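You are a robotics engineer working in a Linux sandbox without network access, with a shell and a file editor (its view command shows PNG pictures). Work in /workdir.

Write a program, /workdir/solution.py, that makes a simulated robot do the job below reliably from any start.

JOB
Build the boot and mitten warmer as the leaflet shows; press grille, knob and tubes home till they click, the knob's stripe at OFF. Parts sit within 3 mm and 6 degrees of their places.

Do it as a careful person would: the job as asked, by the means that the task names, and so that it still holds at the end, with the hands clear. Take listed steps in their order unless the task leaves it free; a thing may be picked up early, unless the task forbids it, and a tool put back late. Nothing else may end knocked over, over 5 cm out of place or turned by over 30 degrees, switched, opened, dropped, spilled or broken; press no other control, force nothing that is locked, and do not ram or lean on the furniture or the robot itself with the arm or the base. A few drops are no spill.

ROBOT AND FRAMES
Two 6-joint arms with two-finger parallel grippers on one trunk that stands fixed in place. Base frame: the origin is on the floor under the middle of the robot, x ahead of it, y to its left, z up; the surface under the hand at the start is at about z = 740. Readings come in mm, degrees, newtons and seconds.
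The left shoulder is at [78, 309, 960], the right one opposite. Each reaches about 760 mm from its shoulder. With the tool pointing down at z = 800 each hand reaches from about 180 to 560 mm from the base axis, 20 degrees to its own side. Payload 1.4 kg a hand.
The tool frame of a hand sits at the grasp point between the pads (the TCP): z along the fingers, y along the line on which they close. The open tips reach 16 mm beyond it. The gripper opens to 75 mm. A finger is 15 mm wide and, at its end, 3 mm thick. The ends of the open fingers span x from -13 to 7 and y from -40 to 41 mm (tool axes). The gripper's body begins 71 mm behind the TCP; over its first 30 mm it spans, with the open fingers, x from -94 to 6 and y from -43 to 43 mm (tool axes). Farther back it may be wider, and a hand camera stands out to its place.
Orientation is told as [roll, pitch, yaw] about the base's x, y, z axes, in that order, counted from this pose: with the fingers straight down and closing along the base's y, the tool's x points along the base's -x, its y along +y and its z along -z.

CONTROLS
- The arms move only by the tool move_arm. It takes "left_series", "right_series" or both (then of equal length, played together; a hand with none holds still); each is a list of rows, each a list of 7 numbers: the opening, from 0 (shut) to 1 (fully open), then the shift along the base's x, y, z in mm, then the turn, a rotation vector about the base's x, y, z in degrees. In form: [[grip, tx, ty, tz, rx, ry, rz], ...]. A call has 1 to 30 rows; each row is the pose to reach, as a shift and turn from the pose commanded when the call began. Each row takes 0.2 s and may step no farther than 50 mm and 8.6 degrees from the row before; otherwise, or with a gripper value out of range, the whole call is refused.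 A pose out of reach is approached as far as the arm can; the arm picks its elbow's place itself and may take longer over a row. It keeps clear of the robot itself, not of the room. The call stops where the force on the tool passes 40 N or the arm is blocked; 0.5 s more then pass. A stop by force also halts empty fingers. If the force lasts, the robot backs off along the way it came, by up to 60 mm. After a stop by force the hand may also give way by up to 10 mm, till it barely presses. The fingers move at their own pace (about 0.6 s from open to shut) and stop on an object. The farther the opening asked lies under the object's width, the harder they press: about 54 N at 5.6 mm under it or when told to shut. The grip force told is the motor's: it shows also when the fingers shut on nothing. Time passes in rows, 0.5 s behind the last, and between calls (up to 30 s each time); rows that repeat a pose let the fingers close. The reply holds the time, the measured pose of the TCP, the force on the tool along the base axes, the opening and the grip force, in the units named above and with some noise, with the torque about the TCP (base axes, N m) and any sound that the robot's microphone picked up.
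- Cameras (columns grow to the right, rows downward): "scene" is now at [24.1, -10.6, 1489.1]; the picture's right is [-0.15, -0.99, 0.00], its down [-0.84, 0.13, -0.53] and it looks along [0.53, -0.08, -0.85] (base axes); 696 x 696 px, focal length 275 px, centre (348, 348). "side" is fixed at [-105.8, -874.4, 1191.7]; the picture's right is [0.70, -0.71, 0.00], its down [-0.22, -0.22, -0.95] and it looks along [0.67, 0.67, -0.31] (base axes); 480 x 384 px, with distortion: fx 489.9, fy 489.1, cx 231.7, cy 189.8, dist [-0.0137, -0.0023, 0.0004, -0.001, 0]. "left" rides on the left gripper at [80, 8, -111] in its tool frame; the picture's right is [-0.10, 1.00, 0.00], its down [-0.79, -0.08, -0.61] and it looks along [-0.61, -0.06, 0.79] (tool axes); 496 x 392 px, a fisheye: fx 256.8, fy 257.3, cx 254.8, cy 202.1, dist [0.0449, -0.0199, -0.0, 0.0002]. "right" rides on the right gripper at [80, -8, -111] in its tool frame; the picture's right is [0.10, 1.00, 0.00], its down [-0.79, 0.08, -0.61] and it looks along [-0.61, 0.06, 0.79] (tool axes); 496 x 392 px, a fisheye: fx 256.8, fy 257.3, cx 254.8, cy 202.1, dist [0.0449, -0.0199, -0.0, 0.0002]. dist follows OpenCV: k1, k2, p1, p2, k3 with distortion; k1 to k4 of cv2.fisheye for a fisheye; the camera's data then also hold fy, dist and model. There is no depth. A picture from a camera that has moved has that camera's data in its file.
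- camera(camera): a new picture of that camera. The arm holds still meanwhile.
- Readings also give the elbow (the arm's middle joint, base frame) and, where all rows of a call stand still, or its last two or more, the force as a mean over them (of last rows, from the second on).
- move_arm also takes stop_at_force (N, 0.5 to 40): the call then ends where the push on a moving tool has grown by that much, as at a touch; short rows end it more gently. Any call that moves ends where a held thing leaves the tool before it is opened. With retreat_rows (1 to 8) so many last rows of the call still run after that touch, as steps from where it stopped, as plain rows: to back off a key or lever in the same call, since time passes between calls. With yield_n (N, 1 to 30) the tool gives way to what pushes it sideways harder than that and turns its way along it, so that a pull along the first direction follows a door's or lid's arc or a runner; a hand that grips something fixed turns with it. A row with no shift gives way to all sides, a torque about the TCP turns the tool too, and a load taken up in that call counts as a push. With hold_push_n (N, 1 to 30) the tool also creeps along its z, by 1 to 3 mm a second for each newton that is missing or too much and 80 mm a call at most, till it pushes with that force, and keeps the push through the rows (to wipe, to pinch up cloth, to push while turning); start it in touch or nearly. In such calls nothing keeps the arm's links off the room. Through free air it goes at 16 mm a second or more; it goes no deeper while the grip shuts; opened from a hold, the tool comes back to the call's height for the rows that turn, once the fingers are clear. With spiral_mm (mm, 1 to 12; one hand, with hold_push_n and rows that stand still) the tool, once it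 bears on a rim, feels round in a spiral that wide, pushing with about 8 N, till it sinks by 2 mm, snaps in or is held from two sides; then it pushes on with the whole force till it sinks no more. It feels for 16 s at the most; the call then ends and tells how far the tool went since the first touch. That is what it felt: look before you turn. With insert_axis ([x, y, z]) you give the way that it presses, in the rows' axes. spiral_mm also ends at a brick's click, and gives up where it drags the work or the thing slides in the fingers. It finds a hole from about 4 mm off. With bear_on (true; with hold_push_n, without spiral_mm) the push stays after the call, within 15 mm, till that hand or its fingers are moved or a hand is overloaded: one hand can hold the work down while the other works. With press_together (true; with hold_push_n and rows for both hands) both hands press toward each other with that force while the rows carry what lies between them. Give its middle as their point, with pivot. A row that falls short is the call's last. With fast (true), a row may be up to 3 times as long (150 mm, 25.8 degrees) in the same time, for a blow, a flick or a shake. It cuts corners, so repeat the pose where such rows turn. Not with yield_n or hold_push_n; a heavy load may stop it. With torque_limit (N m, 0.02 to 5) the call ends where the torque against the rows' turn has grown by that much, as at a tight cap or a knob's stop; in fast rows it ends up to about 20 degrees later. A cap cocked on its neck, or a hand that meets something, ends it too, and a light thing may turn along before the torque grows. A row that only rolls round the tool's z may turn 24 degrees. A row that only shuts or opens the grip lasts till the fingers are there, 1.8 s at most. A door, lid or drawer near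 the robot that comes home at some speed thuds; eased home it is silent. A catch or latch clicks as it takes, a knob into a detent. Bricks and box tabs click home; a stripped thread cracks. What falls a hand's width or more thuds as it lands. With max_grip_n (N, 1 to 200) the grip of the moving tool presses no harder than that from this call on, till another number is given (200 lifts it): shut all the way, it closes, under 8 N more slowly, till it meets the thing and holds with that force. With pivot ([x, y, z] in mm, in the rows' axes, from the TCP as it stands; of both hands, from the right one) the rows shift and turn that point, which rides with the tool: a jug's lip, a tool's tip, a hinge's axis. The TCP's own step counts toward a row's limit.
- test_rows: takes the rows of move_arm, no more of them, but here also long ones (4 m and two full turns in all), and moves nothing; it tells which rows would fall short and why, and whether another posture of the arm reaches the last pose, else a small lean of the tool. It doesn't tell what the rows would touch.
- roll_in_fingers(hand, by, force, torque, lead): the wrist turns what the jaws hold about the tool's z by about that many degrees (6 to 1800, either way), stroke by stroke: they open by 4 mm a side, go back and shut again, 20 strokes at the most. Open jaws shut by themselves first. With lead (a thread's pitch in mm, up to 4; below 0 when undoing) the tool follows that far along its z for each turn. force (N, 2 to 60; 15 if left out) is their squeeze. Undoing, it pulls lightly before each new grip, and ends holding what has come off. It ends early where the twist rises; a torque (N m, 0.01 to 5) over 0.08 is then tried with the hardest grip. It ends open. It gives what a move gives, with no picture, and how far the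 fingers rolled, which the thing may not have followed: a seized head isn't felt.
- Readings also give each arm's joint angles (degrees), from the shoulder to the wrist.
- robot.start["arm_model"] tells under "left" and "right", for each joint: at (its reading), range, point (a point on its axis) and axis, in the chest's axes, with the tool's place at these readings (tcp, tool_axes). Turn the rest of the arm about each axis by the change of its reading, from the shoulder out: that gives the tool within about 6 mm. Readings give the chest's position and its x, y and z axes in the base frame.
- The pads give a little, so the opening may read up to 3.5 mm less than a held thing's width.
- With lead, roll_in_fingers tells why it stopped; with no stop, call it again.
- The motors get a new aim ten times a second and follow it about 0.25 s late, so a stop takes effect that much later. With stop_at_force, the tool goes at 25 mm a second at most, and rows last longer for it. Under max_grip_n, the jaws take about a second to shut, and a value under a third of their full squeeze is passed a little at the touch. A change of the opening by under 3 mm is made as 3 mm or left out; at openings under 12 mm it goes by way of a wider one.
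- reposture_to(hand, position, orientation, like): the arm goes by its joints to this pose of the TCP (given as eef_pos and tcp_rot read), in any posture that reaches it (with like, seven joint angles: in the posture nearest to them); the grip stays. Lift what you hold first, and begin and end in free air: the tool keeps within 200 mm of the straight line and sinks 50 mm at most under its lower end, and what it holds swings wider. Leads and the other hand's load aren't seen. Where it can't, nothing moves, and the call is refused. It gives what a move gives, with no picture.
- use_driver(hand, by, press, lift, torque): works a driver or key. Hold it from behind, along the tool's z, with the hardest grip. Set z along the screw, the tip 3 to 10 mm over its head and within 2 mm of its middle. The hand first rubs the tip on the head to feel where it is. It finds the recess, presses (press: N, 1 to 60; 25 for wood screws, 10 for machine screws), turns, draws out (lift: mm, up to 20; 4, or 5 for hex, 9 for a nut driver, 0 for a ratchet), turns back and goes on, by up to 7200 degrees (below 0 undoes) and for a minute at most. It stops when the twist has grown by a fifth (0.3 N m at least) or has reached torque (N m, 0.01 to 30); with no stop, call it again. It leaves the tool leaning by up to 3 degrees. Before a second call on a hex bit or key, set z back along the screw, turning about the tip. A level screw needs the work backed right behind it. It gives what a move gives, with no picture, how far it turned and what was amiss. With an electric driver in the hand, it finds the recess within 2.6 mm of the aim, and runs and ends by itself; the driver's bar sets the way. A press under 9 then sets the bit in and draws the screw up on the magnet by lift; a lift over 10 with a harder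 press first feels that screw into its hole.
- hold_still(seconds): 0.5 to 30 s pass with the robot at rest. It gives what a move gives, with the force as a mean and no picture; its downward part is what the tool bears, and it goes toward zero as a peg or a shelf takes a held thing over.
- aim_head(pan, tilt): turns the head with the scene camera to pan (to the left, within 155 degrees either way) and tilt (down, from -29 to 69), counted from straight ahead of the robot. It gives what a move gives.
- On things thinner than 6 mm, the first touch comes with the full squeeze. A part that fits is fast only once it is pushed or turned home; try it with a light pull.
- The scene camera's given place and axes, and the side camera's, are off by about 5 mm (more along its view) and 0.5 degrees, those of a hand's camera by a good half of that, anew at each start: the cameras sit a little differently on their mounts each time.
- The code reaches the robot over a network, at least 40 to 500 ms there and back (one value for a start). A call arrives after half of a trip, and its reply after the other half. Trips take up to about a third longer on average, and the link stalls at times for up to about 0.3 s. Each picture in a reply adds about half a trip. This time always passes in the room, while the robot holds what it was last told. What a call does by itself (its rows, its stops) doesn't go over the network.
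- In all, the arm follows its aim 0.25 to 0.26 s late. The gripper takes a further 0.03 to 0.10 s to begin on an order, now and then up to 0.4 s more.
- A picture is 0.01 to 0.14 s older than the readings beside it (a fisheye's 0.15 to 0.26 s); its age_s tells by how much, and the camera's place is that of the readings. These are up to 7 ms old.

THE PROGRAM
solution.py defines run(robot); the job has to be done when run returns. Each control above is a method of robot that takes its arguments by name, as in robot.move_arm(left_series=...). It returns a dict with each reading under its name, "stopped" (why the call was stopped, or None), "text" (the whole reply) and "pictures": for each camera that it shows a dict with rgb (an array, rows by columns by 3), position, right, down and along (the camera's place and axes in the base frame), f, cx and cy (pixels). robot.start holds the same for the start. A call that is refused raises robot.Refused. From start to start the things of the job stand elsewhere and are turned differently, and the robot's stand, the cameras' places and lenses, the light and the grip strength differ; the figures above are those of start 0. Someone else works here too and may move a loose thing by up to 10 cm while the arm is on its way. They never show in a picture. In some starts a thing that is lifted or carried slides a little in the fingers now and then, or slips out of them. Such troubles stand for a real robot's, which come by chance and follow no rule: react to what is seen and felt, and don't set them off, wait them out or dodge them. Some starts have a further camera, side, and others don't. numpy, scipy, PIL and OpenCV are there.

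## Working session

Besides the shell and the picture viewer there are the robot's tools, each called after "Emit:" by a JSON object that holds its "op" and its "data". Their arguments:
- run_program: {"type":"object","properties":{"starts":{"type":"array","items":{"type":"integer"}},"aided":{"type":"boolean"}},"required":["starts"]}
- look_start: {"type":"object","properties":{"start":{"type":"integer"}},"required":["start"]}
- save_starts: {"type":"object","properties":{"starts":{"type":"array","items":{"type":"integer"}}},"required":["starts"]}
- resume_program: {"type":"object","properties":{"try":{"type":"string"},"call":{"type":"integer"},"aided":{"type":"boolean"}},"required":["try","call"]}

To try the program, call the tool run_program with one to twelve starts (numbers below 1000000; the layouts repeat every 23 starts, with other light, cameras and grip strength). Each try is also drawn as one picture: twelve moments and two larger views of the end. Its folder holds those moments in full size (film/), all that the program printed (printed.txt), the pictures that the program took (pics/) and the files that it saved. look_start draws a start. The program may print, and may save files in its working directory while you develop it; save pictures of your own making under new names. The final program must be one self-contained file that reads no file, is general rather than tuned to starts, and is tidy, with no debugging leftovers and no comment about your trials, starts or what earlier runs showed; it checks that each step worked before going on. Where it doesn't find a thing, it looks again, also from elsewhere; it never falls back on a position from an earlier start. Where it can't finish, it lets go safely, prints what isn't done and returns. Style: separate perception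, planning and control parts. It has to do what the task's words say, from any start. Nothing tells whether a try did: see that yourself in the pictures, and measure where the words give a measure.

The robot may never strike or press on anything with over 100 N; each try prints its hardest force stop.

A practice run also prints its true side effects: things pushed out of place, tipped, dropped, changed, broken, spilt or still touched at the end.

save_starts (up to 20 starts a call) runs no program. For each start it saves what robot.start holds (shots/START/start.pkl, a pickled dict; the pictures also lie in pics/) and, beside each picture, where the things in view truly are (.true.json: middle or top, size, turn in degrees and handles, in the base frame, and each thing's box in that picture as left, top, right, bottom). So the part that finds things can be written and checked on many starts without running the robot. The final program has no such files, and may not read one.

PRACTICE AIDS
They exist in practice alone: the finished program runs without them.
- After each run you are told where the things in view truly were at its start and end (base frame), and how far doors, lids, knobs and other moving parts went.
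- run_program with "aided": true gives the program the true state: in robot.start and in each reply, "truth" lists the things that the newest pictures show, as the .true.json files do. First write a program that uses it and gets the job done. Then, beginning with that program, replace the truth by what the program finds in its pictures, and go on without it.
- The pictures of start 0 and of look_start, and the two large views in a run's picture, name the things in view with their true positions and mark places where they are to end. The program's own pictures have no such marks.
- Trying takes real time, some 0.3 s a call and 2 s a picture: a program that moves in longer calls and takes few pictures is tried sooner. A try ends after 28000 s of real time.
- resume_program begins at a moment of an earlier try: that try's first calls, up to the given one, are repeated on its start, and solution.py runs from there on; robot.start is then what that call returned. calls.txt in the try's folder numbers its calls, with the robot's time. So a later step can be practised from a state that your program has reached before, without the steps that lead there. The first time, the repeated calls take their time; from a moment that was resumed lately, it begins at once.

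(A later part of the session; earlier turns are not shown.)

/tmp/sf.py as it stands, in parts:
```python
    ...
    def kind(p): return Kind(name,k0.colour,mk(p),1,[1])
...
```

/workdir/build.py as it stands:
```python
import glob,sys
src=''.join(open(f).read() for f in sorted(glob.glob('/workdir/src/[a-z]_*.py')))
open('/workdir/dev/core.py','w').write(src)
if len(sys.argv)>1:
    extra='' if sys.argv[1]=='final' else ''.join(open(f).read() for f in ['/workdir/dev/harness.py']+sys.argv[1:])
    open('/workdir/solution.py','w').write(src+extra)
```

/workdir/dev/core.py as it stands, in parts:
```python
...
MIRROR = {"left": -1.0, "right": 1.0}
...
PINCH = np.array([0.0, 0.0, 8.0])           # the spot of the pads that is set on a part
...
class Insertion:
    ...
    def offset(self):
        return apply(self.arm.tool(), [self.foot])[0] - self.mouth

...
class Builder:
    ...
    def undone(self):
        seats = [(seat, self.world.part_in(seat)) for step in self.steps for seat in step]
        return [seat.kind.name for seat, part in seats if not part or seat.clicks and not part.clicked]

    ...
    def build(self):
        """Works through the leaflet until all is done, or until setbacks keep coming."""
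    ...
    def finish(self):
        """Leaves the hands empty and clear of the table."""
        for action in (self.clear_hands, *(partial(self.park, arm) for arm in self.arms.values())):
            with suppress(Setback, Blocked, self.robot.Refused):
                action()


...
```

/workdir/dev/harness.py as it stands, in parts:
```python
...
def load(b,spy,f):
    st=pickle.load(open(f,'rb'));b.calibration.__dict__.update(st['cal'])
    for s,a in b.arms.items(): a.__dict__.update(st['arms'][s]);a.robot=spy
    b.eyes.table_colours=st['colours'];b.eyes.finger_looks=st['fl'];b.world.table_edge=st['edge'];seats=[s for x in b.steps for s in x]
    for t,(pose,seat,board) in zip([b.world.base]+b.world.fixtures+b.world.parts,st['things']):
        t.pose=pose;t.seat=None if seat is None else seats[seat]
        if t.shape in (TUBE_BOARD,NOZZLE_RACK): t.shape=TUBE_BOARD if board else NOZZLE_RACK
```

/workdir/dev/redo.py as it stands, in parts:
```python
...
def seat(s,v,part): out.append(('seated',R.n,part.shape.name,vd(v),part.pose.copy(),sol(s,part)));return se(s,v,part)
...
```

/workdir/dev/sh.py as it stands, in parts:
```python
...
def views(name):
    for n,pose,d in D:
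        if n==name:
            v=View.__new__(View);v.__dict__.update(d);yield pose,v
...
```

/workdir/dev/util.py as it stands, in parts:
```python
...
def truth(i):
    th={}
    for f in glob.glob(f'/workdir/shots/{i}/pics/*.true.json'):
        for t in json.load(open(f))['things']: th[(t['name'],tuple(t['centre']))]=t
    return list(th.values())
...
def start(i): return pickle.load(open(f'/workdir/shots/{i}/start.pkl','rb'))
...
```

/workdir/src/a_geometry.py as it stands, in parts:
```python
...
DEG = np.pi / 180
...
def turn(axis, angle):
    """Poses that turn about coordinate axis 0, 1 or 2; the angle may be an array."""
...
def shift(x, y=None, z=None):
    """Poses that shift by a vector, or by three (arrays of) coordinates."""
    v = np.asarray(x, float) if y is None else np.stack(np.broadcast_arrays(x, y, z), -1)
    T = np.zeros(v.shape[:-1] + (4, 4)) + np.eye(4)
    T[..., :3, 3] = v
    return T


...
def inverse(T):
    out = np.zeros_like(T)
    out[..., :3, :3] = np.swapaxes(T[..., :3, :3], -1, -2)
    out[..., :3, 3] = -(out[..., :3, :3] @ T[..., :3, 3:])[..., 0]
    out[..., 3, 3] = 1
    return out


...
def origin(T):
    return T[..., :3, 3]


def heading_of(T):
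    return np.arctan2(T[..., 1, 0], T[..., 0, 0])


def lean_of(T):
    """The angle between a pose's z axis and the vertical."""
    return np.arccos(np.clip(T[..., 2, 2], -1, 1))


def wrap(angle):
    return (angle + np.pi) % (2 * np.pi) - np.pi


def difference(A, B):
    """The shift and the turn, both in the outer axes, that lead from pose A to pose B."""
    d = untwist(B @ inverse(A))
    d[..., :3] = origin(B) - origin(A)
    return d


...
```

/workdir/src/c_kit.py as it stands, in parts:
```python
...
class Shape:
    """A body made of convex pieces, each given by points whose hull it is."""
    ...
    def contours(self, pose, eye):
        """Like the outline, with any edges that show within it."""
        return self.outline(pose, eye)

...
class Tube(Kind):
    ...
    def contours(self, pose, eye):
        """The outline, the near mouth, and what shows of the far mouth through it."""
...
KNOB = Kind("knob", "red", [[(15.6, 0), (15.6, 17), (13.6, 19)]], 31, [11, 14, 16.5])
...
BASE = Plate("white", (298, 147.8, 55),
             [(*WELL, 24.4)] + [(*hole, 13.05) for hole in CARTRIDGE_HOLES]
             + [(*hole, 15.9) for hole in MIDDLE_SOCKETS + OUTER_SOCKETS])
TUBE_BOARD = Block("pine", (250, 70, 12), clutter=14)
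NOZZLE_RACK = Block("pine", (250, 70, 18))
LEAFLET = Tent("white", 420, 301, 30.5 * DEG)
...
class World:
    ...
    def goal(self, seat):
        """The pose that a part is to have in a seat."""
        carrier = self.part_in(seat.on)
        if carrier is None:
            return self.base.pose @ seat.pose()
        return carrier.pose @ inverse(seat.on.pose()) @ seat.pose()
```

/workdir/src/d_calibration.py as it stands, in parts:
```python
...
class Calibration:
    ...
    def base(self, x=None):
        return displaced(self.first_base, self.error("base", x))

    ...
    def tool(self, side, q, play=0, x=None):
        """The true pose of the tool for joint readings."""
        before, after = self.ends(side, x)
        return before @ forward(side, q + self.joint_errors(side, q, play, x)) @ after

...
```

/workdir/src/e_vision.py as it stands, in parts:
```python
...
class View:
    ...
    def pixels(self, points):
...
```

View /workdir/start0/pics/000_scene.png

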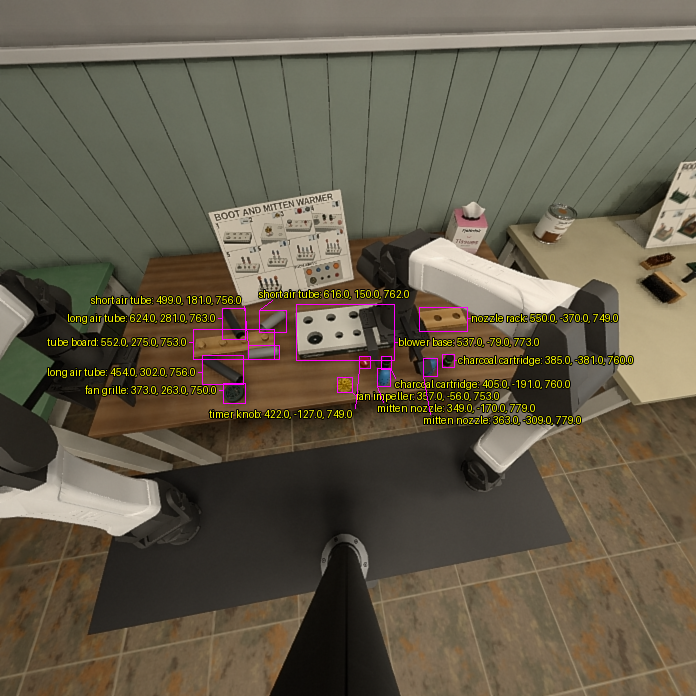

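```bash
cd /workdir; cat dev/util.py dev/s.py dev/hf.py dev/redo.py dev/sheet.py; ls runs cases; ls runs/016*; python - <<'E'
import json
print(json.dumps(json.load(open('shots/21/pics/000_scene.true.json')))[:2500])
E
```

```text
import sys,os,pickle,json,glob,time
sys.path.insert(0,'/workdir/dev')
from core import *
np.set_printoptions(precision=2,suppress=True,linewidth=220)
def truth(i):
    th={}
    for f in glob.glob(f'/workdir/shots/{i}/pics/*.true.json'):
        for t in json.load(open(f))['things']: th[(t['name'],tuple(t['centre']))]=t
    return list(th.values())
def tpose(t):
    T=shift(t['centre'])@turn(2,t['yaw']*DEG)
    return T@turn(0,t["tilt"]*DEG) if t['tilt'] else T
def told(c):
    T=shift(c['position']);T[:3,:3]=Rotation.from_matrix(np.array([c['right'],c['down'],c['along']]).T).as_matrix();return T
def rq(r,side): return np.radians(np.array(r[side+'_joint angles'])[[0,1,3,4,5,6]])
def start(i): return pickle.load(open(f'/workdir/shots/{i}/start.pkl','rb'))
def oldlog(f):
    log=pickle.load(open(f,'rb'));last=None;out=[];prev=None
    for kind,side,p,R,r in log:
        if kind in('move','start'): prev=last;last=r
        else: out.append((side,r['pictures'][side],last,prev))
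    return out
def canvas(view,S=2,gamma=.75):
    im=(255*(np.clip(view.rgb,0,255)/255.)**gamma).astype(np.uint8)[:,:,::-1].copy()
    return cv2.resize(im,None,fx=S,fy=S,interpolation=cv2.INTER_CUBIC)
def dots(im,view,P,col,S=2,r=0):
    for u in view.pixels(P):
        if abs(u).max()<3000: cv2.circle(im,tuple(int(v) for v in np.round((u+.5)*S-.5)),r,col,-1)
def tile(ims,cols,out):
    h=max(i.shape[0] for i in ims);w=max(i.shape[1] for i in ims)
    S=np.zeros((h*((len(ims)+cols-1)//cols),w*cols,3),np.uint8)
    for k,i in enumerate(ims): S[k//cols*h:k//cols*h+i.shape[0],k%cols*w:k%cols*w+i.shape[1]]=i
    cv2.imwrite(out,S)
SH={'fan impeller':IMPELLER,'fan grille':GRILLE,'timer knob':KNOB,'charcoal cartridge':CARTRIDGE,'short air tube':SHORT_TUBE,'long air tube':LONG_TUBE,'mitten nozzle':MITTEN,'boot nozzle':BOOT,'blower base':BASE,'tube board':TUBE_BOARD,'nozzle rack':NOZZLE_RACK}
def tshape(t):
    s=SH[t['name']];T=tpose(t)
    if isinstance(s,Block): T[2,3]=s.top
    return s,T
def calls(run):
    f=open(f'/workdir/runs/{run}/calls.pkl','rb');out=[]
    while True:
        try: out.append(pickle.load(f))
        except EOFError: return out
class Stub:
    def camera(s,camera): return s.reply
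def replay(run,until=10**9):
    """yields n, builder, camera name, view for all pictures of a run (base and calibration only)"""
    C=calls(run);r=Stub();r.start=C[0][2];b=Builder(r)
    for n,(name,kw,rep) in enumerate(C[1:until],1):
        if name=='camera':
            r.reply=rep;v=b.eyes.look(kw['camera']);yield n,b,kw['camera'],v
        else:
            for s in MIRROR:
                if s+'_series' in kw: b.arms[s].read(rep)
def crop(v,P,half,S=6):
    u=v.pixels(np.array(P,float));x,y=int(u[0]),int(u[1])
    return lambda im: cv2.copyMakeBorder(im,half*S,half*S,half*S,half*S,0)[y*S:(y+2*half)*S,x*S:(x+2*half)*S][::-1,::-1]
import sys; sys.path.insert(0,'/workdir/dev')
from util import *
class Rob:
    def __init__(s,st): s.start=st
    def camera(s,camera): return {'pictures':s.start['pictures']}
ims=[]
for i in map(int,sys.argv[1:]):
    r=Rob(start(i));cal=Calibration();w=World(leaflet_steps());arms={s:Arm(r,s,cal) for s in MIRROR};pe=Perception(r,arms,w,cal)
    t=time.time();v=pe.look('scene');pe.take_stock(v);t=time.time()-t
    th=[tshape(x) for x in truth(i)];off=origin(w.base.pose)-[origin(T) for s,T in th if s is BASE][0];line=[]
    for x in w.parts+w.fixtures[1:]:
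        nm=getattr(x.shape,'name','block')[:4]
        c=[T for s,T in th if s is x.shape or (isinstance(s,Block) and isinstance(x.shape,Block))]
        if x.pose is None: line.append(nm+':-');continue
        if not c: line.append(nm+':?');continue
        T=min(c,key=lambda T:np.linalg.norm(origin(T)-origin(x.pose)));d=origin(x.pose)-off-origin(T);e=np.linalg.norm(d[:2])
        ex=''
        if x.shape is KNOB: ex=f'/{wrap(heading_of(x.pose)-heading_of(T))/DEG:.0f}'
        if x.shape in TUBES: ex=f'/{np.degrees(np.arccos(min(1,abs(T[:3,2]@x.pose[:3,2])))):.0f}'
        line.append(f"{nm}:{e:.0f}{ex}"+('!!!' if e>12 else ''))
    print(i,f'{t:.0f}s',w.fixtures[0].pose is not None,' '.join(line),flush=True)
    im=canvas(v,2)
    for x in w.known(): dots(im,v,x.shape.outline(x.pose,v.eye)[0],(0,255,0) if x.shape is not NOZZLE_RACK else (255,0,255))
    im[cv2.Canny(cv2.resize((v.hidden*255).astype(np.uint8),None,fx=2,fy=2),50,100)>0]=(0,0,255)
    u=(v.pixels(np.array([560,0,740.]))*2).astype(int);cv2.imwrite(f'view/s{i}.png',im[max(u[1]-300,0):u[1]+240,max(u[0]-500,0):u[0]+500])
import sys;sys.path.insert(0,'/workdir/dev')
from util import *
np.set_printoptions(precision=1)
K={k.name:k for k in (IMPELLER,GRILLE,SHORT_TUBE,LONG_TUBE,KNOB,CARTRIDGE,MITTEN,BOOT)}
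def mkview(d):
    v=View.__new__(View);v.__dict__.update(d);v.rgb=np.float32(v.rgb);v.hidden=np.float32(v.hidden);v.rims=np.float32(v.rims);v.balance(v.tc);return v
def cases(kind,names):
    for f in sorted(glob.glob('/workdir/cases/*.pkl')):
        for c in pickle.load(open(f,'rb')):
            if c[0]==kind and any(n in c[2] for n in names): yield (os.path.basename(f)[:-4],)+c[1:]
def pic(v,k,poses,half=62,S=2):
    im=canvas(v,S)
    for T,col in zip(poses,((0,0,255),(0,255,0))): dots(im,v,k.contours(T,v.eye)[0],col,S)
    P=k.outline(poses[-1],v.eye)[0];u=v.pixels(P);c=((u.min(0)+u.max(0))/2).astype(int).clip(0,[495,391])
    return cv2.copyMakeBorder(im,half*S,half*S,half*S,half*S,0)[c[1]*S:(c[1]+2*half)*S,c[0]*S:(c[0]+2*half)*S][::-1,::-1].copy()
if __name__=='__main__':
    ims=[];t=time.time()
    for run,n,name,d,pose,tool in cases('held',sys.argv[1:]):
        v=mkview(d);k=K[name]
        prior=carried_over(variances((6,.6,6),(.7,5,.7)),tool@shift(PINCH),origin(pose))
        f=fit_widely([v],k,pose,prior);g=inverse(tool)@f.pose
        print(len(ims),run,n,name,'sup %.2f'%f.support,'in tool',origin(g),'axis %.1f %.1f'%(np.degrees(np.arctan2(g[0,2],-g[2,2])),np.degrees(g[1,2])),'sd',np.sqrt(np.diag(f.covariance))*[1,1,1,57,57,57])
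        im=pic(v,k,[pose,f.pose]);cv2.putText(im,str(len(ims)),(3,14),0,.5,(0,255,255));ims.append(im)
    print(time.time()-t);tile(ims,6,'/workdir/view/a.png')
import sys,os,pickle,io,contextlib
import numpy as np
run=sys.argv[1];src=open(f'/workdir/runs/{run}/solution.py').read()
f=open(f'/workdir/runs/{run}/calls.pkl','rb');C=[]
while True:
    try: C.append(pickle.load(f))
    except EOFError: break
class Done(BaseException): pass
class R:
    start=C[0][2];Refused=ValueError;n=0
    def __getattr__(s,name):
        def call(**kw):
            R.n+=1
            if R.n>=len(C) or C[R.n][0]!=name: raise Done
            return C[R.n][2]
        return call
import types
m=types.ModuleType('sol');sys.modules['sol']=m;os.chdir('/tmp/redo');exec(compile(src,'sol','exec'),m.__dict__)
m.flush=lambda *a:m.FITS.clear();out=[]
def vd(v):
    d=dict(v.__dict__);d['likenesses']={};d['rgb']=d['rgb'].astype(np.float16);d['tones']=None;d['hidden']=d['hidden'].astype(np.uint8);d['rims']=d['rims'].astype(np.uint8) if 'rims' in d else 0*d['hidden'];return d
_b=m.View.balance
def bal(s,c): s.tc=c;_b(s,c)
m.View.balance=bal
def sol(p,part): return [(s.pose,tuple(s.half)) for s in p.world.solids([part])]
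P=m.Perception;h,me,se=P.measure_held,P.measure,P.measure_seated
def held(s,v,part,tool,grasp): out.append(('held',R.n,part.shape.name,vd(v),tool@m.inverse(grasp),tool));return h(s,v,part,tool,grasp)
def meas(s,v,part): out.append(('loose',R.n,part.shape.name,vd(v[-1]),part.pose.copy(),sol(s,part)));return me(s,v,part)
def seat(s,v,part): out.append(('seated',R.n,part.shape.name,vd(v),part.pose.copy(),sol(s,part)));return se(s,v,part)
P.measure_held,P.measure,P.measure_seated=held,meas,seat
try:
    with contextlib.redirect_stdout(io.StringIO()): m.run(R())
except Done: pass
pickle.dump(out,open(f'/workdir/cases/{run}.pkl','wb'));print(run,R.n,len(C),len(out))
import sys,cv2,numpy as np
# usage: sheet.py out cols scale files...
out,cols,sc=sys.argv[1],int(sys.argv[2]),float(sys.argv[3])
ims=[]
for f in sys.argv[4:]:
    im=cv2.imread(f)
    if im is None: continue
    if '_left' in f or '_right' in f: im=im[::-1,::-1]
    im=cv2.resize(im,None,fx=sc,fy=sc,interpolation=cv2.INTER_CUBIC if sc>1 else cv2.INTER_AREA)
    cv2.putText(im,f.split('/')[-1][:-4],(5,18),0,0.55,(0,255,255),1);ims.append(im)
h=max(i.shape[0] for i in ims);w=max(i.shape[1] for i in ims)
S=np.zeros((h*((len(ims)+cols-1)//cols),w*cols,3),np.uint8)
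for k,i in enumerate(ims): S[k//cols*h:k//cols*h+i.shape[0],k%cols*w:k%cols*w+i.shape[1]]=i
cv2.imwrite(out,S)
cases:
011_start21.pkl
011_start4.pkl
014_start21.pkl

runs:
003_start21
004_start21
004_start8
005_start21
006_start21
007_start21
008_start21
009_start21
009_start4
010_start21
010_start4
011_start21
011_start4
012_start21
013_start21
014_start21
015_start21
016_start21
calls.pkl
calls.txt
film
film.png
pics
printed.txt
solution.py
state42.pkl
state68.pkl
state7.pkl
state90.pkl
v004_0_re.jpg
v053_0_pick.jpg
v056_0_held.jpg
v068_0_seated.jpg
v071_0_re.jpg
{"time_s": 0.0, "things": [{"name": "blower base", "centre": [468.0, 27.0, 773.0], "size": [300.0, 150.0, 67.0], "yaw": -89.0, "tilt": 0, "foot_top_z": [740.0, 807.0], "box": [274, 351, 413, 420]}, {"name": "fan impeller", "centre": [366.0, 245.0, 753.0], "size": [45.0, 45.0, 26.0], "yaw": 126.0, "tilt": 0, "foot_top_z": [740.0, 766.0], "box": [234, 417, 256, 437]}, {"name": "charcoal cartridge", "centre": [408.0, -286.0, 760.0], "size": [26.0, 26.0, 40.0], "yaw": 120.0, "tilt": 0, "foot_top_z": [740.0, 780.0], "box": [476, 406, 492, 423]}, {"name": "charcoal cartridge", "centre": [368.0, -208.0, 760.0], "size": [26.0, 26.0, 40.0], "yaw": 153.0, "tilt": 0, "foot_top_z": [740.0, 780.0], "box": [444, 421, 460, 439]}, {"name": "boot nozzle", "centre": [511.0, -431.0, 774.0], "size": [46.0, 46.0, 69.0], "yaw": 22.0, "tilt": 0, "foot_top_z": [740.0, 809.0], "box": [528, 361, 553, 386]}, {"name": "mitten nozzle", "centre": [458.0, -214.0, 779.0], "size": [35.0, 35.0, 78.0], "yaw": 103.0, "tilt": 0, "foot_top_z": [740.0, 818.0], "box": [441, 378, 460, 402]}, {"name": "mitten nozzle", "centre": [633.0, -355.0, 779.0], "size": [35.0, 35.0, 78.0], "yaw": 157.0, "tilt": 0, "foot_top_z": [740.0, 818.0], "box": [487, 320,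 506, 345]}, {"name": "boot nozzle", "centre": [411.0, -456.0, 774.0], "size": [46.0, 46.0, 69.0], "yaw": -68.0, "tilt": 0, "foot_top_z": [740.0, 809.0], "box": [551, 399, 579, 424]}, {"name": "long air tube", "centre": [385.0, 457.0, 756.0], "size": [32.0, 31.0, 135.0], "yaw": -180.0, "tilt": 90, "foot_top_z": [740.0, 771.0], "box": [116, 405, 184, 422]}, {"name": "short air tube", "centre": [498.0, 268.0, 762.0], "size": [32.0, 31.0, 90.0], "yaw": 48.0, "tilt": 82, "foot_top_z": [738.0, 785.0], "box": [226, 355, 264, 390]}, {"name": "short air tube", "centre": [627.0, 210.0, 762.0], "size": [32.0, 31.0, 90.0], "yaw": -132.0, "tilt": 81, "foot_top_z": [738.0, 786.0], "box": [259, 319, 294, 345]}, {"name": "long air tube", "centre": [709.0, 363.0, 756.0], "size": [32.0, 31.0, 135.0], "yaw": -17.0, "tilt": 90, "foot_top_z": [734.0, 778.0], "box": [202, 297, 252, 320]}, {"name": "fan grille", "centre": [366.0, 358.0, 750.0], "size": [56.0, 56.0, 21.0], "yaw": 93.0, "tilt": 0, "foot_top_z": [740.0, 761.0], "box": [178, 410, 207, 437]}, {"name": "timer knob", "centre": [578.0, -476.0, 749.0], "size": [32.0, 32.0, 19.0], "yaw": 158.0, "tilt": 0, "foot_top_z": [740.0, 759.0], "box": [537, 351, 553, 364]}, {"name": "nozzle rack", "centre": [550.0, -270.0, 749
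```

```bash
cd /workdir; df -h . | tail -1; du -sh runs; cp dev/harness.py old/harness_ctx5.py; cat > dev/harness.py <<'E'


# ---------------- development harness ----------------
import pickle,time,sys,traceback,os,io
np.set_printoptions(precision=1,suppress=True,linewidth=220)
RESUME=None;STOP_AFTER=None;OVERLAYS=True
class Spy:
    def __init__(s,robot):
        s.robot=robot;s.start=robot.start;s.Refused=robot.Refused;s.n=0;s.f=open('calls.pkl','wb');pickle.dump(('start',{},robot.start),s.f);s.clock=robot.start['clock'];s.truth={};s.t0=time.time();s.rows=0;s.pics=0
        s.note(robot.start)
    def note(s,r):
        if r.get('truth'): s.seen=r['truth'] if isinstance(r['truth'],list) else r['truth'].get('things',[])
        else: s.seen=[]
        for t in s.seen:
            if t['name']=='blower base': s.truth['base']=t
    def __getattr__(s,name):
        def call(**kw):
            if name=='camera': flush()
            try: r=getattr(s.robot,name)(**kw)
            except s.Refused as e:
                s.n+=1;pickle.dump((name,kw,str(e)),s.f);log('REFUSED',name,e);raise
            s.n+=1;pickle.dump((name,kw,r),s.f);s.f.flush()
            if 'clock' in r: s.clock=r['clock']
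            if name=='camera': s.note(r);s.pics+=1;s.picn=s.n
            if r.get('stopped') or r.get('heard'): log('TEXT',name,r.get('stopped'),r.get('heard'))
            return r
        return call
SPY=None;B=None;DEPTH=[0]
def log(*a): print(f"[{SPY.n:3d} {SPY.clock:5.0f}]"+' '*DEPTH[0],*a,flush=True)
FITS=[]
def note_fit(view,shape,start,f):
    FITS.append((view,shape,start,f,view.pose.copy()))
def _wrap_fit(name,single):
    inner=globals()[name]
    def w(views,shape,start,*a,**k):
        FD[0]+=1
        try: f=inner(views,shape,start,*a,**k)
        finally: FD[0]-=1
        if FD[0]==0: note_fit(views if single else views[-1],shape,start,f)
        return f
    globals()[name]=w
FD=[0]
for _n,_s in (('fit_pose',0),('fit_widely',0),('fit_near_or_far',1)): _wrap_fit(_n,_s)
def nm(shape): return getattr(shape,'name',None) or {id(BASE):'base',id(LEAFLET):'leaflet',id(TUBE_BOARD):'board',id(NOZZLE_RACK):'rack'}.get(id(shape),'fingers')
def flush():
    if FITS and OVERLAYS:
        v=FITS[-1][0]
        im=cv2.resize((255*(np.clip(v.rgb,0,255)/255.)**.75).astype(np.uint8)[:,:,::-1],None,fx=2,fy=2,interpolation=cv2.INTER_CUBIC);keep=v.pose
        for vv,shape,st,f,pose in FITS:
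            if vv is not v: continue
            v.pose=pose
            for T,col in ((st,(0,0,255)),(f.pose,(0,255,0))):
                for u in v.pixels(shape.contours(T,v.eye)[0]):
                    if abs(u).max()<3000: cv2.circle(im,tuple(int(x) for x in np.round((u+.5)*2-.5)),0,col,-1)
        v.pose=keep
        cv2.imwrite(f'v{SPY.picn:03d}.jpg',im if v.fisheye is None else im[::-1,::-1],[1,88])
    FITS.clear()
def fits(shape):
    l=[(st,f) for v,s,st,f,p in FITS if s is shape]
    if not l: return ''
    st,f=l[-1];d=difference(st,f.pose)
    return f"sup {f.support:.2f} vis {f.visible:.2f} moved {np.linalg.norm(d[:3]):.1f}mm {np.linalg.norm(d[3:])/DEG:.1f}d"
def show(T): return 'None' if T is None else f"{origin(T)} lean {lean_of(T)/DEG:.0f}"
TN={'impeller':'fan impeller','grille':'fan grille','knob':'timer knob','cartridge':'charcoal cartridge','short tube':'short air tube','long tube':'long air tube','mitten nozzle':'mitten nozzle','boot nozzle':'boot nozzle'}
def vs_truth(shape,pose):
    tb=SPY.truth.get('base');c=[t for t in SPY.seen if t['name']==TN.get(getattr(shape,'name',''))]
    if not tb or not c or pose is None or B.world.base.pose is None: return ''
    T=shift(*tb['centre'][:2],795)@turn(2,tb['yaw']*DEG);dyaw=wrap(heading_of(T)-heading_of(B.world.base.pose))
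    P=T@inverse(B.world.base.pose)@pose
    t=min(c,key=lambda t:np.linalg.norm(origin(P)-t['centre']))
    out=f"ERR {origin(P)-t['centre']} tilt est {min(lean_of(P),np.pi-lean_of(P))/DEG:.0f} true {t['tilt']}"
    if shape is KNOB: out+=f" yaw err {wrap(heading_of(P)-(t['yaw']+90)*DEG)/DEG:.1f}"
    return out
def trace(cls,name,before=None,after=None):
    inner=getattr(cls,name)
    def w(self,*a,**k):
        t=time.process_time()
        if before: log(name,before(self,*a,**k));DEPTH[0]+=1
        try: r=inner(self,*a,**k)
        finally:
            if before: DEPTH[0]-=1
        if after:
            x=after(self,r,*a,**k);t=time.process_time()-t
            if x is not None: log(name+':',x,f'cpu {t:.0f}s' if t>3 else '')
        return r
    setattr(cls,name,w)
def smove(m):
    if m is None: return 'None'
    a,b=m.start@m.grasp,m.goal@m.grasp
    return f"{m.part.shape.name} {m.side} cost {m.cost:.1f} sure {m.sure} from {origin(m.start).round()} lean {180-lean_of(a)/DEG:.0f} roll {np.degrees(np.arcsin(a[2,1])):.0f} to {m.seat.spot if m.seat else origin(m.goal).round()} lean {180-lean_of(b)/DEG:.0f} hold {origin(m.grasp@shift(PINCH))[2]:.0f} open {m.opening:.0f}"
def sgrasp(g):
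    if g is None: return 'None'
    p=inverse(g);return f"at {origin(p)} ax {np.degrees(np.arctan2(p[0,2],-p[2,2])):.1f} {np.degrees(np.arcsin(p[1,2])):.1f}"
trace(Builder,'calibrate',lambda s,arm:arm.side)
trace(Builder,'survey',lambda s,*a,**k:'',lambda s,r,*a,**k:'lost: '+str([nm(t.shape) for t in s.world.parts+s.world.fixtures if t.pose is None]))
trace(Builder,'supply',lambda s,seats:f"======== {seats[0].kind.name} (real {time.time()-SPY.t0:.0f}s, {SPY.pics} pics)")
for _n in ('press_anew','inspect','clear_hands','put_down','look_among','fit'): trace(Builder,_n,lambda s,*a,**k:'')
trace(Builder,'grip',None,lambda s,r,arm,part,*a:f"width {arm.width} {sgrasp(s.hold.grasp)}")
trace(Builder,'let_go',None,lambda s,r,*a:'')
trace(GraspPlanner,'next_move',None,lambda s,r,*a:smove(r))
trace(GraspPlanner,'pressing_move',None,lambda s,r,*a:smove(r))
trace(PathPlanner,'route',None,lambda s,r,side,*a:'NONE' if r is None else (f"{side} {len(r[0])} min gap {r[1].min():.0f}" if r[1].min()<3 or len(r[0])>100 else None))
SUR=[0]
trace(Calibration,'surprise',None,lambda s,r,*a:SUR.__setitem__(0,r))
trace(Perception,'look',None,lambda s,v,name:f"{name} base {v.shows_base} {fits(BASE)}"+(f" surprise {SUR[0]:.1f}" if v.shows_base else ''))
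trace(Perception,'measure',None,lambda s,r,v,t:f"{nm(t.shape)} {r} {fits(t.shape)} {show(t.pose)} {vs_truth(t.shape,t.pose)}")
trace(Perception,'find',None,lambda s,r,v,t,*a:f"{nm(t.shape)} {show(t.pose) if r else False} {vs_truth(t.shape,t.pose)}" if v.fisheye is not None or SPY.pics>1 else None)
trace(Perception,'measure_held',None,lambda s,r,v,p,tool,g:f"{fits(p.shape)} {sgrasp(r)} {vs_truth(p.shape,tool@inverse(g if r is None else r))}")
trace(Perception,'measure_seated',None,lambda s,r,v,p:f"{nm(p.shape)} {r} {fits(p.shape)} lean {lean_of(p.pose)/DEG:.1f} {vs_truth(p.shape,p.pose)}")
trace(Insertion,'steer',None,lambda s,r,aside,stages,**o:f"aim {np.array(aside[:2],float)} F {stages[-1][1]} h {stages[-1][0]:.1f} circ {o.get('circling',0)} -> {s.offset()} w {s.arm.width}")
trace(Insertion,'seek',None,lambda s,r,*a:r)
trace(Insertion,'press',None,lambda s,r,*a:r)
trace(Insertion,'resists_pull',None,lambda s,r,*a:r)
def named(): return {k:v for k,v in globals().items() if isinstance(v,Shape) or (isinstance(v,type) and v.__module__==Shape.__module__)}
def save(b):
    ids={id(v):k for k,v in named().items()};ids[id(SPY)]='SPY';ids[id(b.grasp_planner.grasps)]='grasps'
    with open(f'state{SPY.n}.pkl','wb') as f:
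        p=pickle.Pickler(f);p.persistent_id=lambda o:ids.get(id(o));p.dump(b.__dict__)
def load(b,file):
    objs=dict(named(),SPY=SPY,grasps=b.grasp_planner.grasps)
    class U(pickle.Unpickler):
        def persistent_load(s,k): return objs[k]
    d=U(open(file,'rb')).load()
    def fill(new,fresh):
        for k,v in fresh.__dict__.items(): new.__dict__.setdefault(k,v)
    for k in ('eyes','grasp_planner','path_planner','world','calibration'): fill(d[k],getattr(b,k))
    for s in MIRROR: fill(d['arms'][s],b.arms[s])
    b.__dict__.update(d)
class Enough(BaseException): pass
_next=Builder.next_task
def next_task(self):
    save(self)
    if STOP_AFTER and STOP_AFTER(self): raise Enough
    return _next(self)
Builder.next_task=next_task
def run(robot):
    global SPY,B
    SPY=Spy(robot);SPY.picn=0;B=Builder(SPY)
    if RESUME:
        load(B,RESUME);SPY.n=int(RESUME.split('state')[-1][:-4])
    try: B.build()
    except Enough: pass
    except Exception: traceback.print_exc(file=sys.stdout)
    flush();B.finish();log('UNDONE',B.undone(),f"real {time.time()-SPY.t0:.0f}s cpu {time.process_time():.0f}s pics {SPY.pics}")
E
echo "" > dev/full.py; python build.py dev/full.py && python -c "import solution" && python dev/s.py 0 1 2 3 4 5
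```

```text
/dev/vda        252G  2.8G   79G   4% /
772M	runs
0 7s True impe:2 gril:2 knob:1/77 cart:949!!! cart:3 shor:1/1 shor:4/12 mitt:1 mitt:- long:1/1 long:4/9 boot:- boot:- bloc:2 bloc:-
1 5s True impe:1 gril:2 knob:2/90 cart:3 cart:1 shor:1037/38!!! shor:952/71!!! mitt:1 mitt:- long:1/1 long:35/2!!! boot:1 boot:1 bloc:54!!! bloc:6
2 7s True impe:2 gril:3 knob:3/91 cart:2 cart:2 shor:4/1 shor:947/51!!! mitt:5 mitt:4 long:1101/29!!! long:946/58!!! boot:3 boot:4 bloc:7 bloc:-
3 7s True impe:2 gril:2 knob:3/90 cart:2 cart:1 shor:2/1 shor:1/1 mitt:2 mitt:5 long:11/1 long:1/1 boot:1 boot:- bloc:2 bloc:2
4 8s True impe:1 gril:0 knob:2/88 cart:2 cart:2 shor:4/12 shor:0/1 mitt:1 mitt:2 long:9/1 long:3/1 boot:0 boot:5 bloc:4 bloc:4
5 4s True impe:0 gril:1 knob:1/91 cart:188!!! cart:412!!! shor:2/1 shor:621/33!!! mitt:1 mitt:1 long:305/88!!! long:278/4!!! boot:- boot:- bloc:- bloc:-
```

Emit:
{"op": "run_program", "data": {"starts": [4,8], "aided": true}}

```text
start 4: the program ran to its end; ended at 932 s after 402 calls; force stops 0; side effects: none; picture: runs/017_start4/film.png
truly, at the start (base frame, mm): blower base middle [462.0, 6.0, 773.0], turned -180.0 degrees; fan impeller middle [487.0, 168.0, 753.0], turned 16.0 degrees; charcoal cartridge middle [390.0, -241.0, 760.0], turned 68.0 degrees; charcoal cartridge middle [376.0, -386.0, 760.0], turned 98.0 degrees; boot nozzle middle [506.0, -213.0, 780.0], turned 27.0 degrees; mitten nozzle middle [276.0, -208.0, 779.0], turned -160.0 degrees; mitten nozzle middle [531.0, -135.0, 779.0], turned 103.0 degrees; boot nozzle middle [334.0, -137.0, 774.0], turned 4.0 degrees; long air tube middle [480.0, 506.0, 756.0], turned -19.0 degrees; short air tube middle [569.0, 303.0, 762.0], turned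 25.0 degrees; short air tube middle [420.0, 318.0, 756.0], turned 135.0 degrees; long air tube middle [506.0, 412.0, 768.0], turned 96.0 degrees; fan grille middle [329.0, 333.0, 750.0], turned 178.0 degrees; timer knob middle [378.0, -438.0, 749.0], turned 88.0 degrees; tube board middle [519.0, 352.0, 753.0], turned -108.0 degrees; nozzle rack middle [503.0, -312.0, 749.0], turned -92.0 degrees
truly, at the end (base frame, mm): blower base middle [463.0, 6.0, 773.0], turned -180.0 degrees; fan impeller middle [557.0, 40.0, 788.0], turned 46.0 degrees; charcoal cartridge middle [483.0, 40.0, 795.0], turned -59.0 degrees; charcoal cartridge middle [426.0, 40.0, 795.0], turned -33.0 degrees; boot nozzle middle [506.0, -213.0, 780.0], turned 27.0 degrees; mitten nozzle middle [276.0, -208.0, 779.0], turned -160.0 degrees; mitten nozzle middle [531.0, -135.0, 779.0], turned 103.0 degrees; boot nozzle middle [334.0, -137.0, 774.0], turned 4.0 degrees; long air tube middle [480.0, 506.0, 756.0], turned -19.0 degrees; short air tube middle [569.0, 303.0, 762.0], turned 25.0 degrees; short air tube middle [499.0, -32.0, 820.0], turned -169.0 degrees; long air tube middle [506.0, 412.0, 768.0], turned 96.0 degrees; fan grille middle [557.0, 41.0, 799.0], turned 103.0 degrees; timer knob middle [357.0, 40.0, 805.0], turned -180.0 degrees; nozzle rack middle [503.0, -312.0, 749.0], turned -92.0 degrees; tube board middle [519.0, 352.0, 753.0], turned -108.0 degrees
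aim [0. 0.] F 27.0 h -20.0 circ 0 -> [ -0.9  -1.3 -22.6] w 30.4 
[370   858]  steer: aim [0. 0.] F 0 h -20.0 circ 0 -> [  0.1   0.6 -16.4] w 30.4 
[370   858]  press: False 
[371   860]  steer: aim [0.1 0.6] F -4 h -16.4 circ 0 -> [ 1.   0.5 -5. ] w 30.4 
[372   863]  steer: aim [0.1 0.6] F 0 h -16.4 circ 0 -> [  1.1  -1.9 -19.1] w 30.4 
[372   863]  resists_pull: False 
[374   866]  let_go:  
Setback: the short tube does not click.
[374   866] clear_hands 
[375   868] press_anew 
[375   868]  pressing_move: short tube right cost 2.0 sure True from [501. -26. 820.] lean 48 roll 0 to (-37.0, 38.0) lean 48 hold 0 open 44 
[377   870]  look: right base True sup 0.96 vis 0.51 moved 2.1mm 0.4d surprise 2.5 
[377   870]  measure_seated: short tube True sup 0.62 vis 0.80 moved 0.2mm 0.3d lean 0.3 ERR [-0.1  0.1  0.1] tilt est 0 true 180 
[380   880]  look: right base True sup 0.91 vis 0.53 moved 0.5mm 0.1d surprise 1.0 
[380   880]  measure_seated: short tube True sup 0.85 vis 0.70 moved 0.5mm 0.5d lean 0.5 ERR [-0.3 -0.2 -0.3] tilt est 0 true 180 
[382   886]  grip: width 31.1 at [1.4 0.  7.5] ax -48.0 -0.0 
[383   888]  steer: aim [0. 0.] F 2 h -20.2 circ 0 -> [  1.1  -0.9 -19.9] w 31.1 
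[384   892]  TEXT move_arm stopped in row 12 (right hand): the arm was blocked; the commanded pose is now the measured one None
[386   897]  TEXT move_arm stopped in row 12 (right hand): the arm was blocked; the commanded pose is now the measured one None
[388   900]  steer: aim [ 1.1 -0.9] F 0 h -19.9 circ 0 -> [  0.3  -1.6 -20.1] w 30.8 
[388   900]  press: False 
[391   905]  grip: width 30.8 at [0.5 0.  8. ] ax -47.7 -0.0 
[392   908]  TEXT move_arm stopped in row 12 (right hand): the arm was blocked; the commanded pose is now the measured one None
[394   913]  TEXT move_arm stopped in row 12 (right hand): the arm was blocked; the commanded pose is now the measured one None
[396   917]  steer: aim [ 0. -0.] F 0 h -20.0 circ 0 -> [ -0.8   0.3 -20.4] w 30.8 
[396   917]  press: False 
[397   919]  steer: aim [-0.8  0.3] F -4 h -20.4 circ 0 -> [ -0.8   1.9 -15.7] w 30.8 
[398   922]  steer: aim [-0.8  0.3] F 0 h -20.4 circ 0 -> [ -0.7   0.6 -19. ] w 30.8 
[398   922]  resists_pull: False 
[400   925]  let_go:  
Setback: the short tube does not click.
[400   925] clear_hands 
[401   927] route: right 103 min gap 8 
[402   932] UNDONE ['short tube', 'short tube', 'mitten nozzle', 'mitten nozzle', 'long tube', 'long tube', 'boot nozzle', 'boot nozzle'] real 1641s cpu 27s pics 63

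start 8: the program ran to its end; ended at 903 s after 425 calls; force stops 0; side effects: none; picture: runs/017_start8/film.png
truly, at the start (base frame, mm): blower base middle [452.0, 88.0, 773.0], turned -90.0 degrees; fan impeller middle [608.0, 94.0, 753.0], turned -100.0 degrees; charcoal cartridge middle [432.0, -323.0, 760.0], turned 108.0 degrees; charcoal cartridge middle [422.0, -239.0, 760.0], turned 42.0 degrees; boot nozzle middle [313.0, -284.0, 774.0], turned 102.0 degrees; mitten nozzle middle [596.0, 21.0, 779.0], turned 140.0 degrees; mitten nozzle middle [308.0, -62.0, 779.0], turned -169.0 degrees; boot nozzle middle [378.0, -105.0, 774.0], turned 102.0 degrees; long air tube middle [591.0, 527.0, 768.0], turned 99.0 degrees; short air tube middle [387.0, 408.0, 756.0], turned -54.0 degrees; short air tube middle [429.0, 347.0, 756.0], turned -21.0 degrees; long air tube middle [615.0, 470.0, 764.0], turned 102.0 degrees; fan grille middle [303.0, 410.0, 750.0], turned -157.0 degrees; timer knob middle [334.0, 8.0, 749.0], turned -79.0 degrees; nozzle rack middle [500.0, -220.0, 749.0], turned -90.0 degrees; tube board middle [544.0, 455.0, 753.0], turned -102.0 degrees
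truly, at the end (base frame, mm): blower base middle [452.0, 88.0, 773.0], turned -90.0 degrees; fan impeller middle [418.0, 183.0, 788.0], turned -61.0 degrees; charcoal cartridge middle [418.0, 108.0, 795.0], turned 161.0 degrees; charcoal cartridge middle [418.0, 52.0, 795.0], turned -115.0 degrees; boot nozzle middle [313.0, -284.0, 774.0], turned 102.0 degrees; mitten nozzle middle [596.0, 21.0, 779.0], turned 140.0 degrees; mitten nozzle middle [308.0, -62.0, 779.0], turned -169.0 degrees; boot nozzle middle [378.0, -105.0, 774.0], turned 102.0 degrees; long air tube middle [591.0, 527.0, 768.0], turned 99.0 degrees; short air tube middle [490.0, 126.0, 820.0], turned 143.0 degrees; short air tube middle [491.0, 51.0, 820.0], turned -46.0 degrees; long air tube middle [615.0, 470.0, 764.0], turned 102.0 degrees; fan grille middle [418.0, 183.0, 799.0], turned 98.0 degrees; timer knob middle [419.0, -17.0, 805.0], turned -89.0 degrees; tube board middle [544.0, 455.0, 753.0], turned -102.0 degrees
 -> [ -1.   -1.7 -18.6] w 30.8 
[393   828]  TEXT move_arm stopped in row 12 (right hand): the arm was blocked; the commanded pose is now the measured one None
[395   831]  steer: aim [-0. -0.] F 0 h -20.0 circ 0 -> [  0.    0.3 -18.3] w 30.8 
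[395   831]  press: False 
[396   833]  steer: aim [0.  0.3] F -4 h -18.3 circ 0 -> [-1.4  2.2 -6.5] w 30.8 
[397   836]  steer: aim [0.  0.3] F 0 h -18.3 circ 0 -> [ -0.2   0.1 -19.1] w 30.8 
[397   836]  resists_pull: False 
[399   839]  let_go:  
Setback: the short tube does not click.
[399   839] clear_hands 
[400   840] press_anew 
[400   840]  pressing_move: short tube left cost 2.1 sure True from [490.  54. 820.] lean 24 roll 0 to (37.0, 38.0) lean 24 hold 0 open 44 
[400   840]  route: right 106 min gap 5 
[401   845]  route: left 113 min gap 68 
[403   851]  look: left base True sup 0.93 vis 0.67 moved 0.9mm 0.3d surprise 1.2 
[403   851]  measure_seated: short tube True sup 0.77 vis 0.78 moved 1.8mm 0.1d lean 0.1 ERR [-1.  -0.  -1.8] tilt est 0 true 180 
[406   859]  look: left base True sup 0.87 vis 0.33 moved 0.7mm 0.2d surprise 1.5 
[406   859]  measure_seated: short tube True sup 0.72 vis 0.81 moved 0.9mm 0.9d lean 0.9 ERR [-1.2 -0.7 -0.6] tilt est 1 true 180 
[409   866]  grip: width 30.4 at [-2.2  0.   3.6] ax -24.0 -0.0 
[410   867]  steer: aim [0. 0.] F 2 h -20.2 circ 0 -> [ -0.3   0.8 -20.1] w 30.4 
[411   870]  steer: aim [-0.3  0.8] F 21.0 h -20.1 circ 0 -> [  0.8  -0.5 -19.3] w 30.4 
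[412   873]  steer: aim [-0.3  0.8] F 27.0 h -20.1 circ 0 -> [ -0.8  -1.2 -20.4] w 30.4 
[413   875]  steer: aim [-0.3  0.8] F 0 h -20.1 circ 0 -> [ -0.7   0.3 -20.5] w 30.4 
[413   875]  press: False 
[416   879]  grip: width 30.4 at [-1.7  0.   4.9] ax -24.6 -0.0 
[417   882]  steer: aim [0. 0.] F 21.0 h -20.0 circ 0 -> [  0.3  -0.9 -19.4] w 30.4 
[418   886]  steer: aim [0. 0.] F 27.0 h -20.0 circ 0 -> [ -1.1  -0.4 -20.6] w 30.4 
[419   888]  steer: aim [0. 0.] F 0 h -20.0 circ 0 -> [ -0.8  -0.5 -18.8] w 30.4 
[419   888]  press: False 
[420   890]  steer: aim [-0.8 -0.5] F -4 h -18.8 circ 0 -> [ -0.3  -0.8 -10. ] w 30.4 
[421   892]  steer: aim [-0.8 -0.5] F 0 h -18.8 circ 0 -> [ -1.8  -0.5 -19.9] w 30.4 
[421   892]  resists_pull: False 
[423   895]  let_go:  
Setback: the short tube does not click.
[423   895] clear_hands 
[424   896] route: left 107 min gap 1 
[425   903] UNDONE ['short tube', 'mitten nozzle', 'mitten nozzle', 'long tube', 'long tube', 'boot nozzle', 'boot nozzle'] real 1649s cpu 28s pics 68
```

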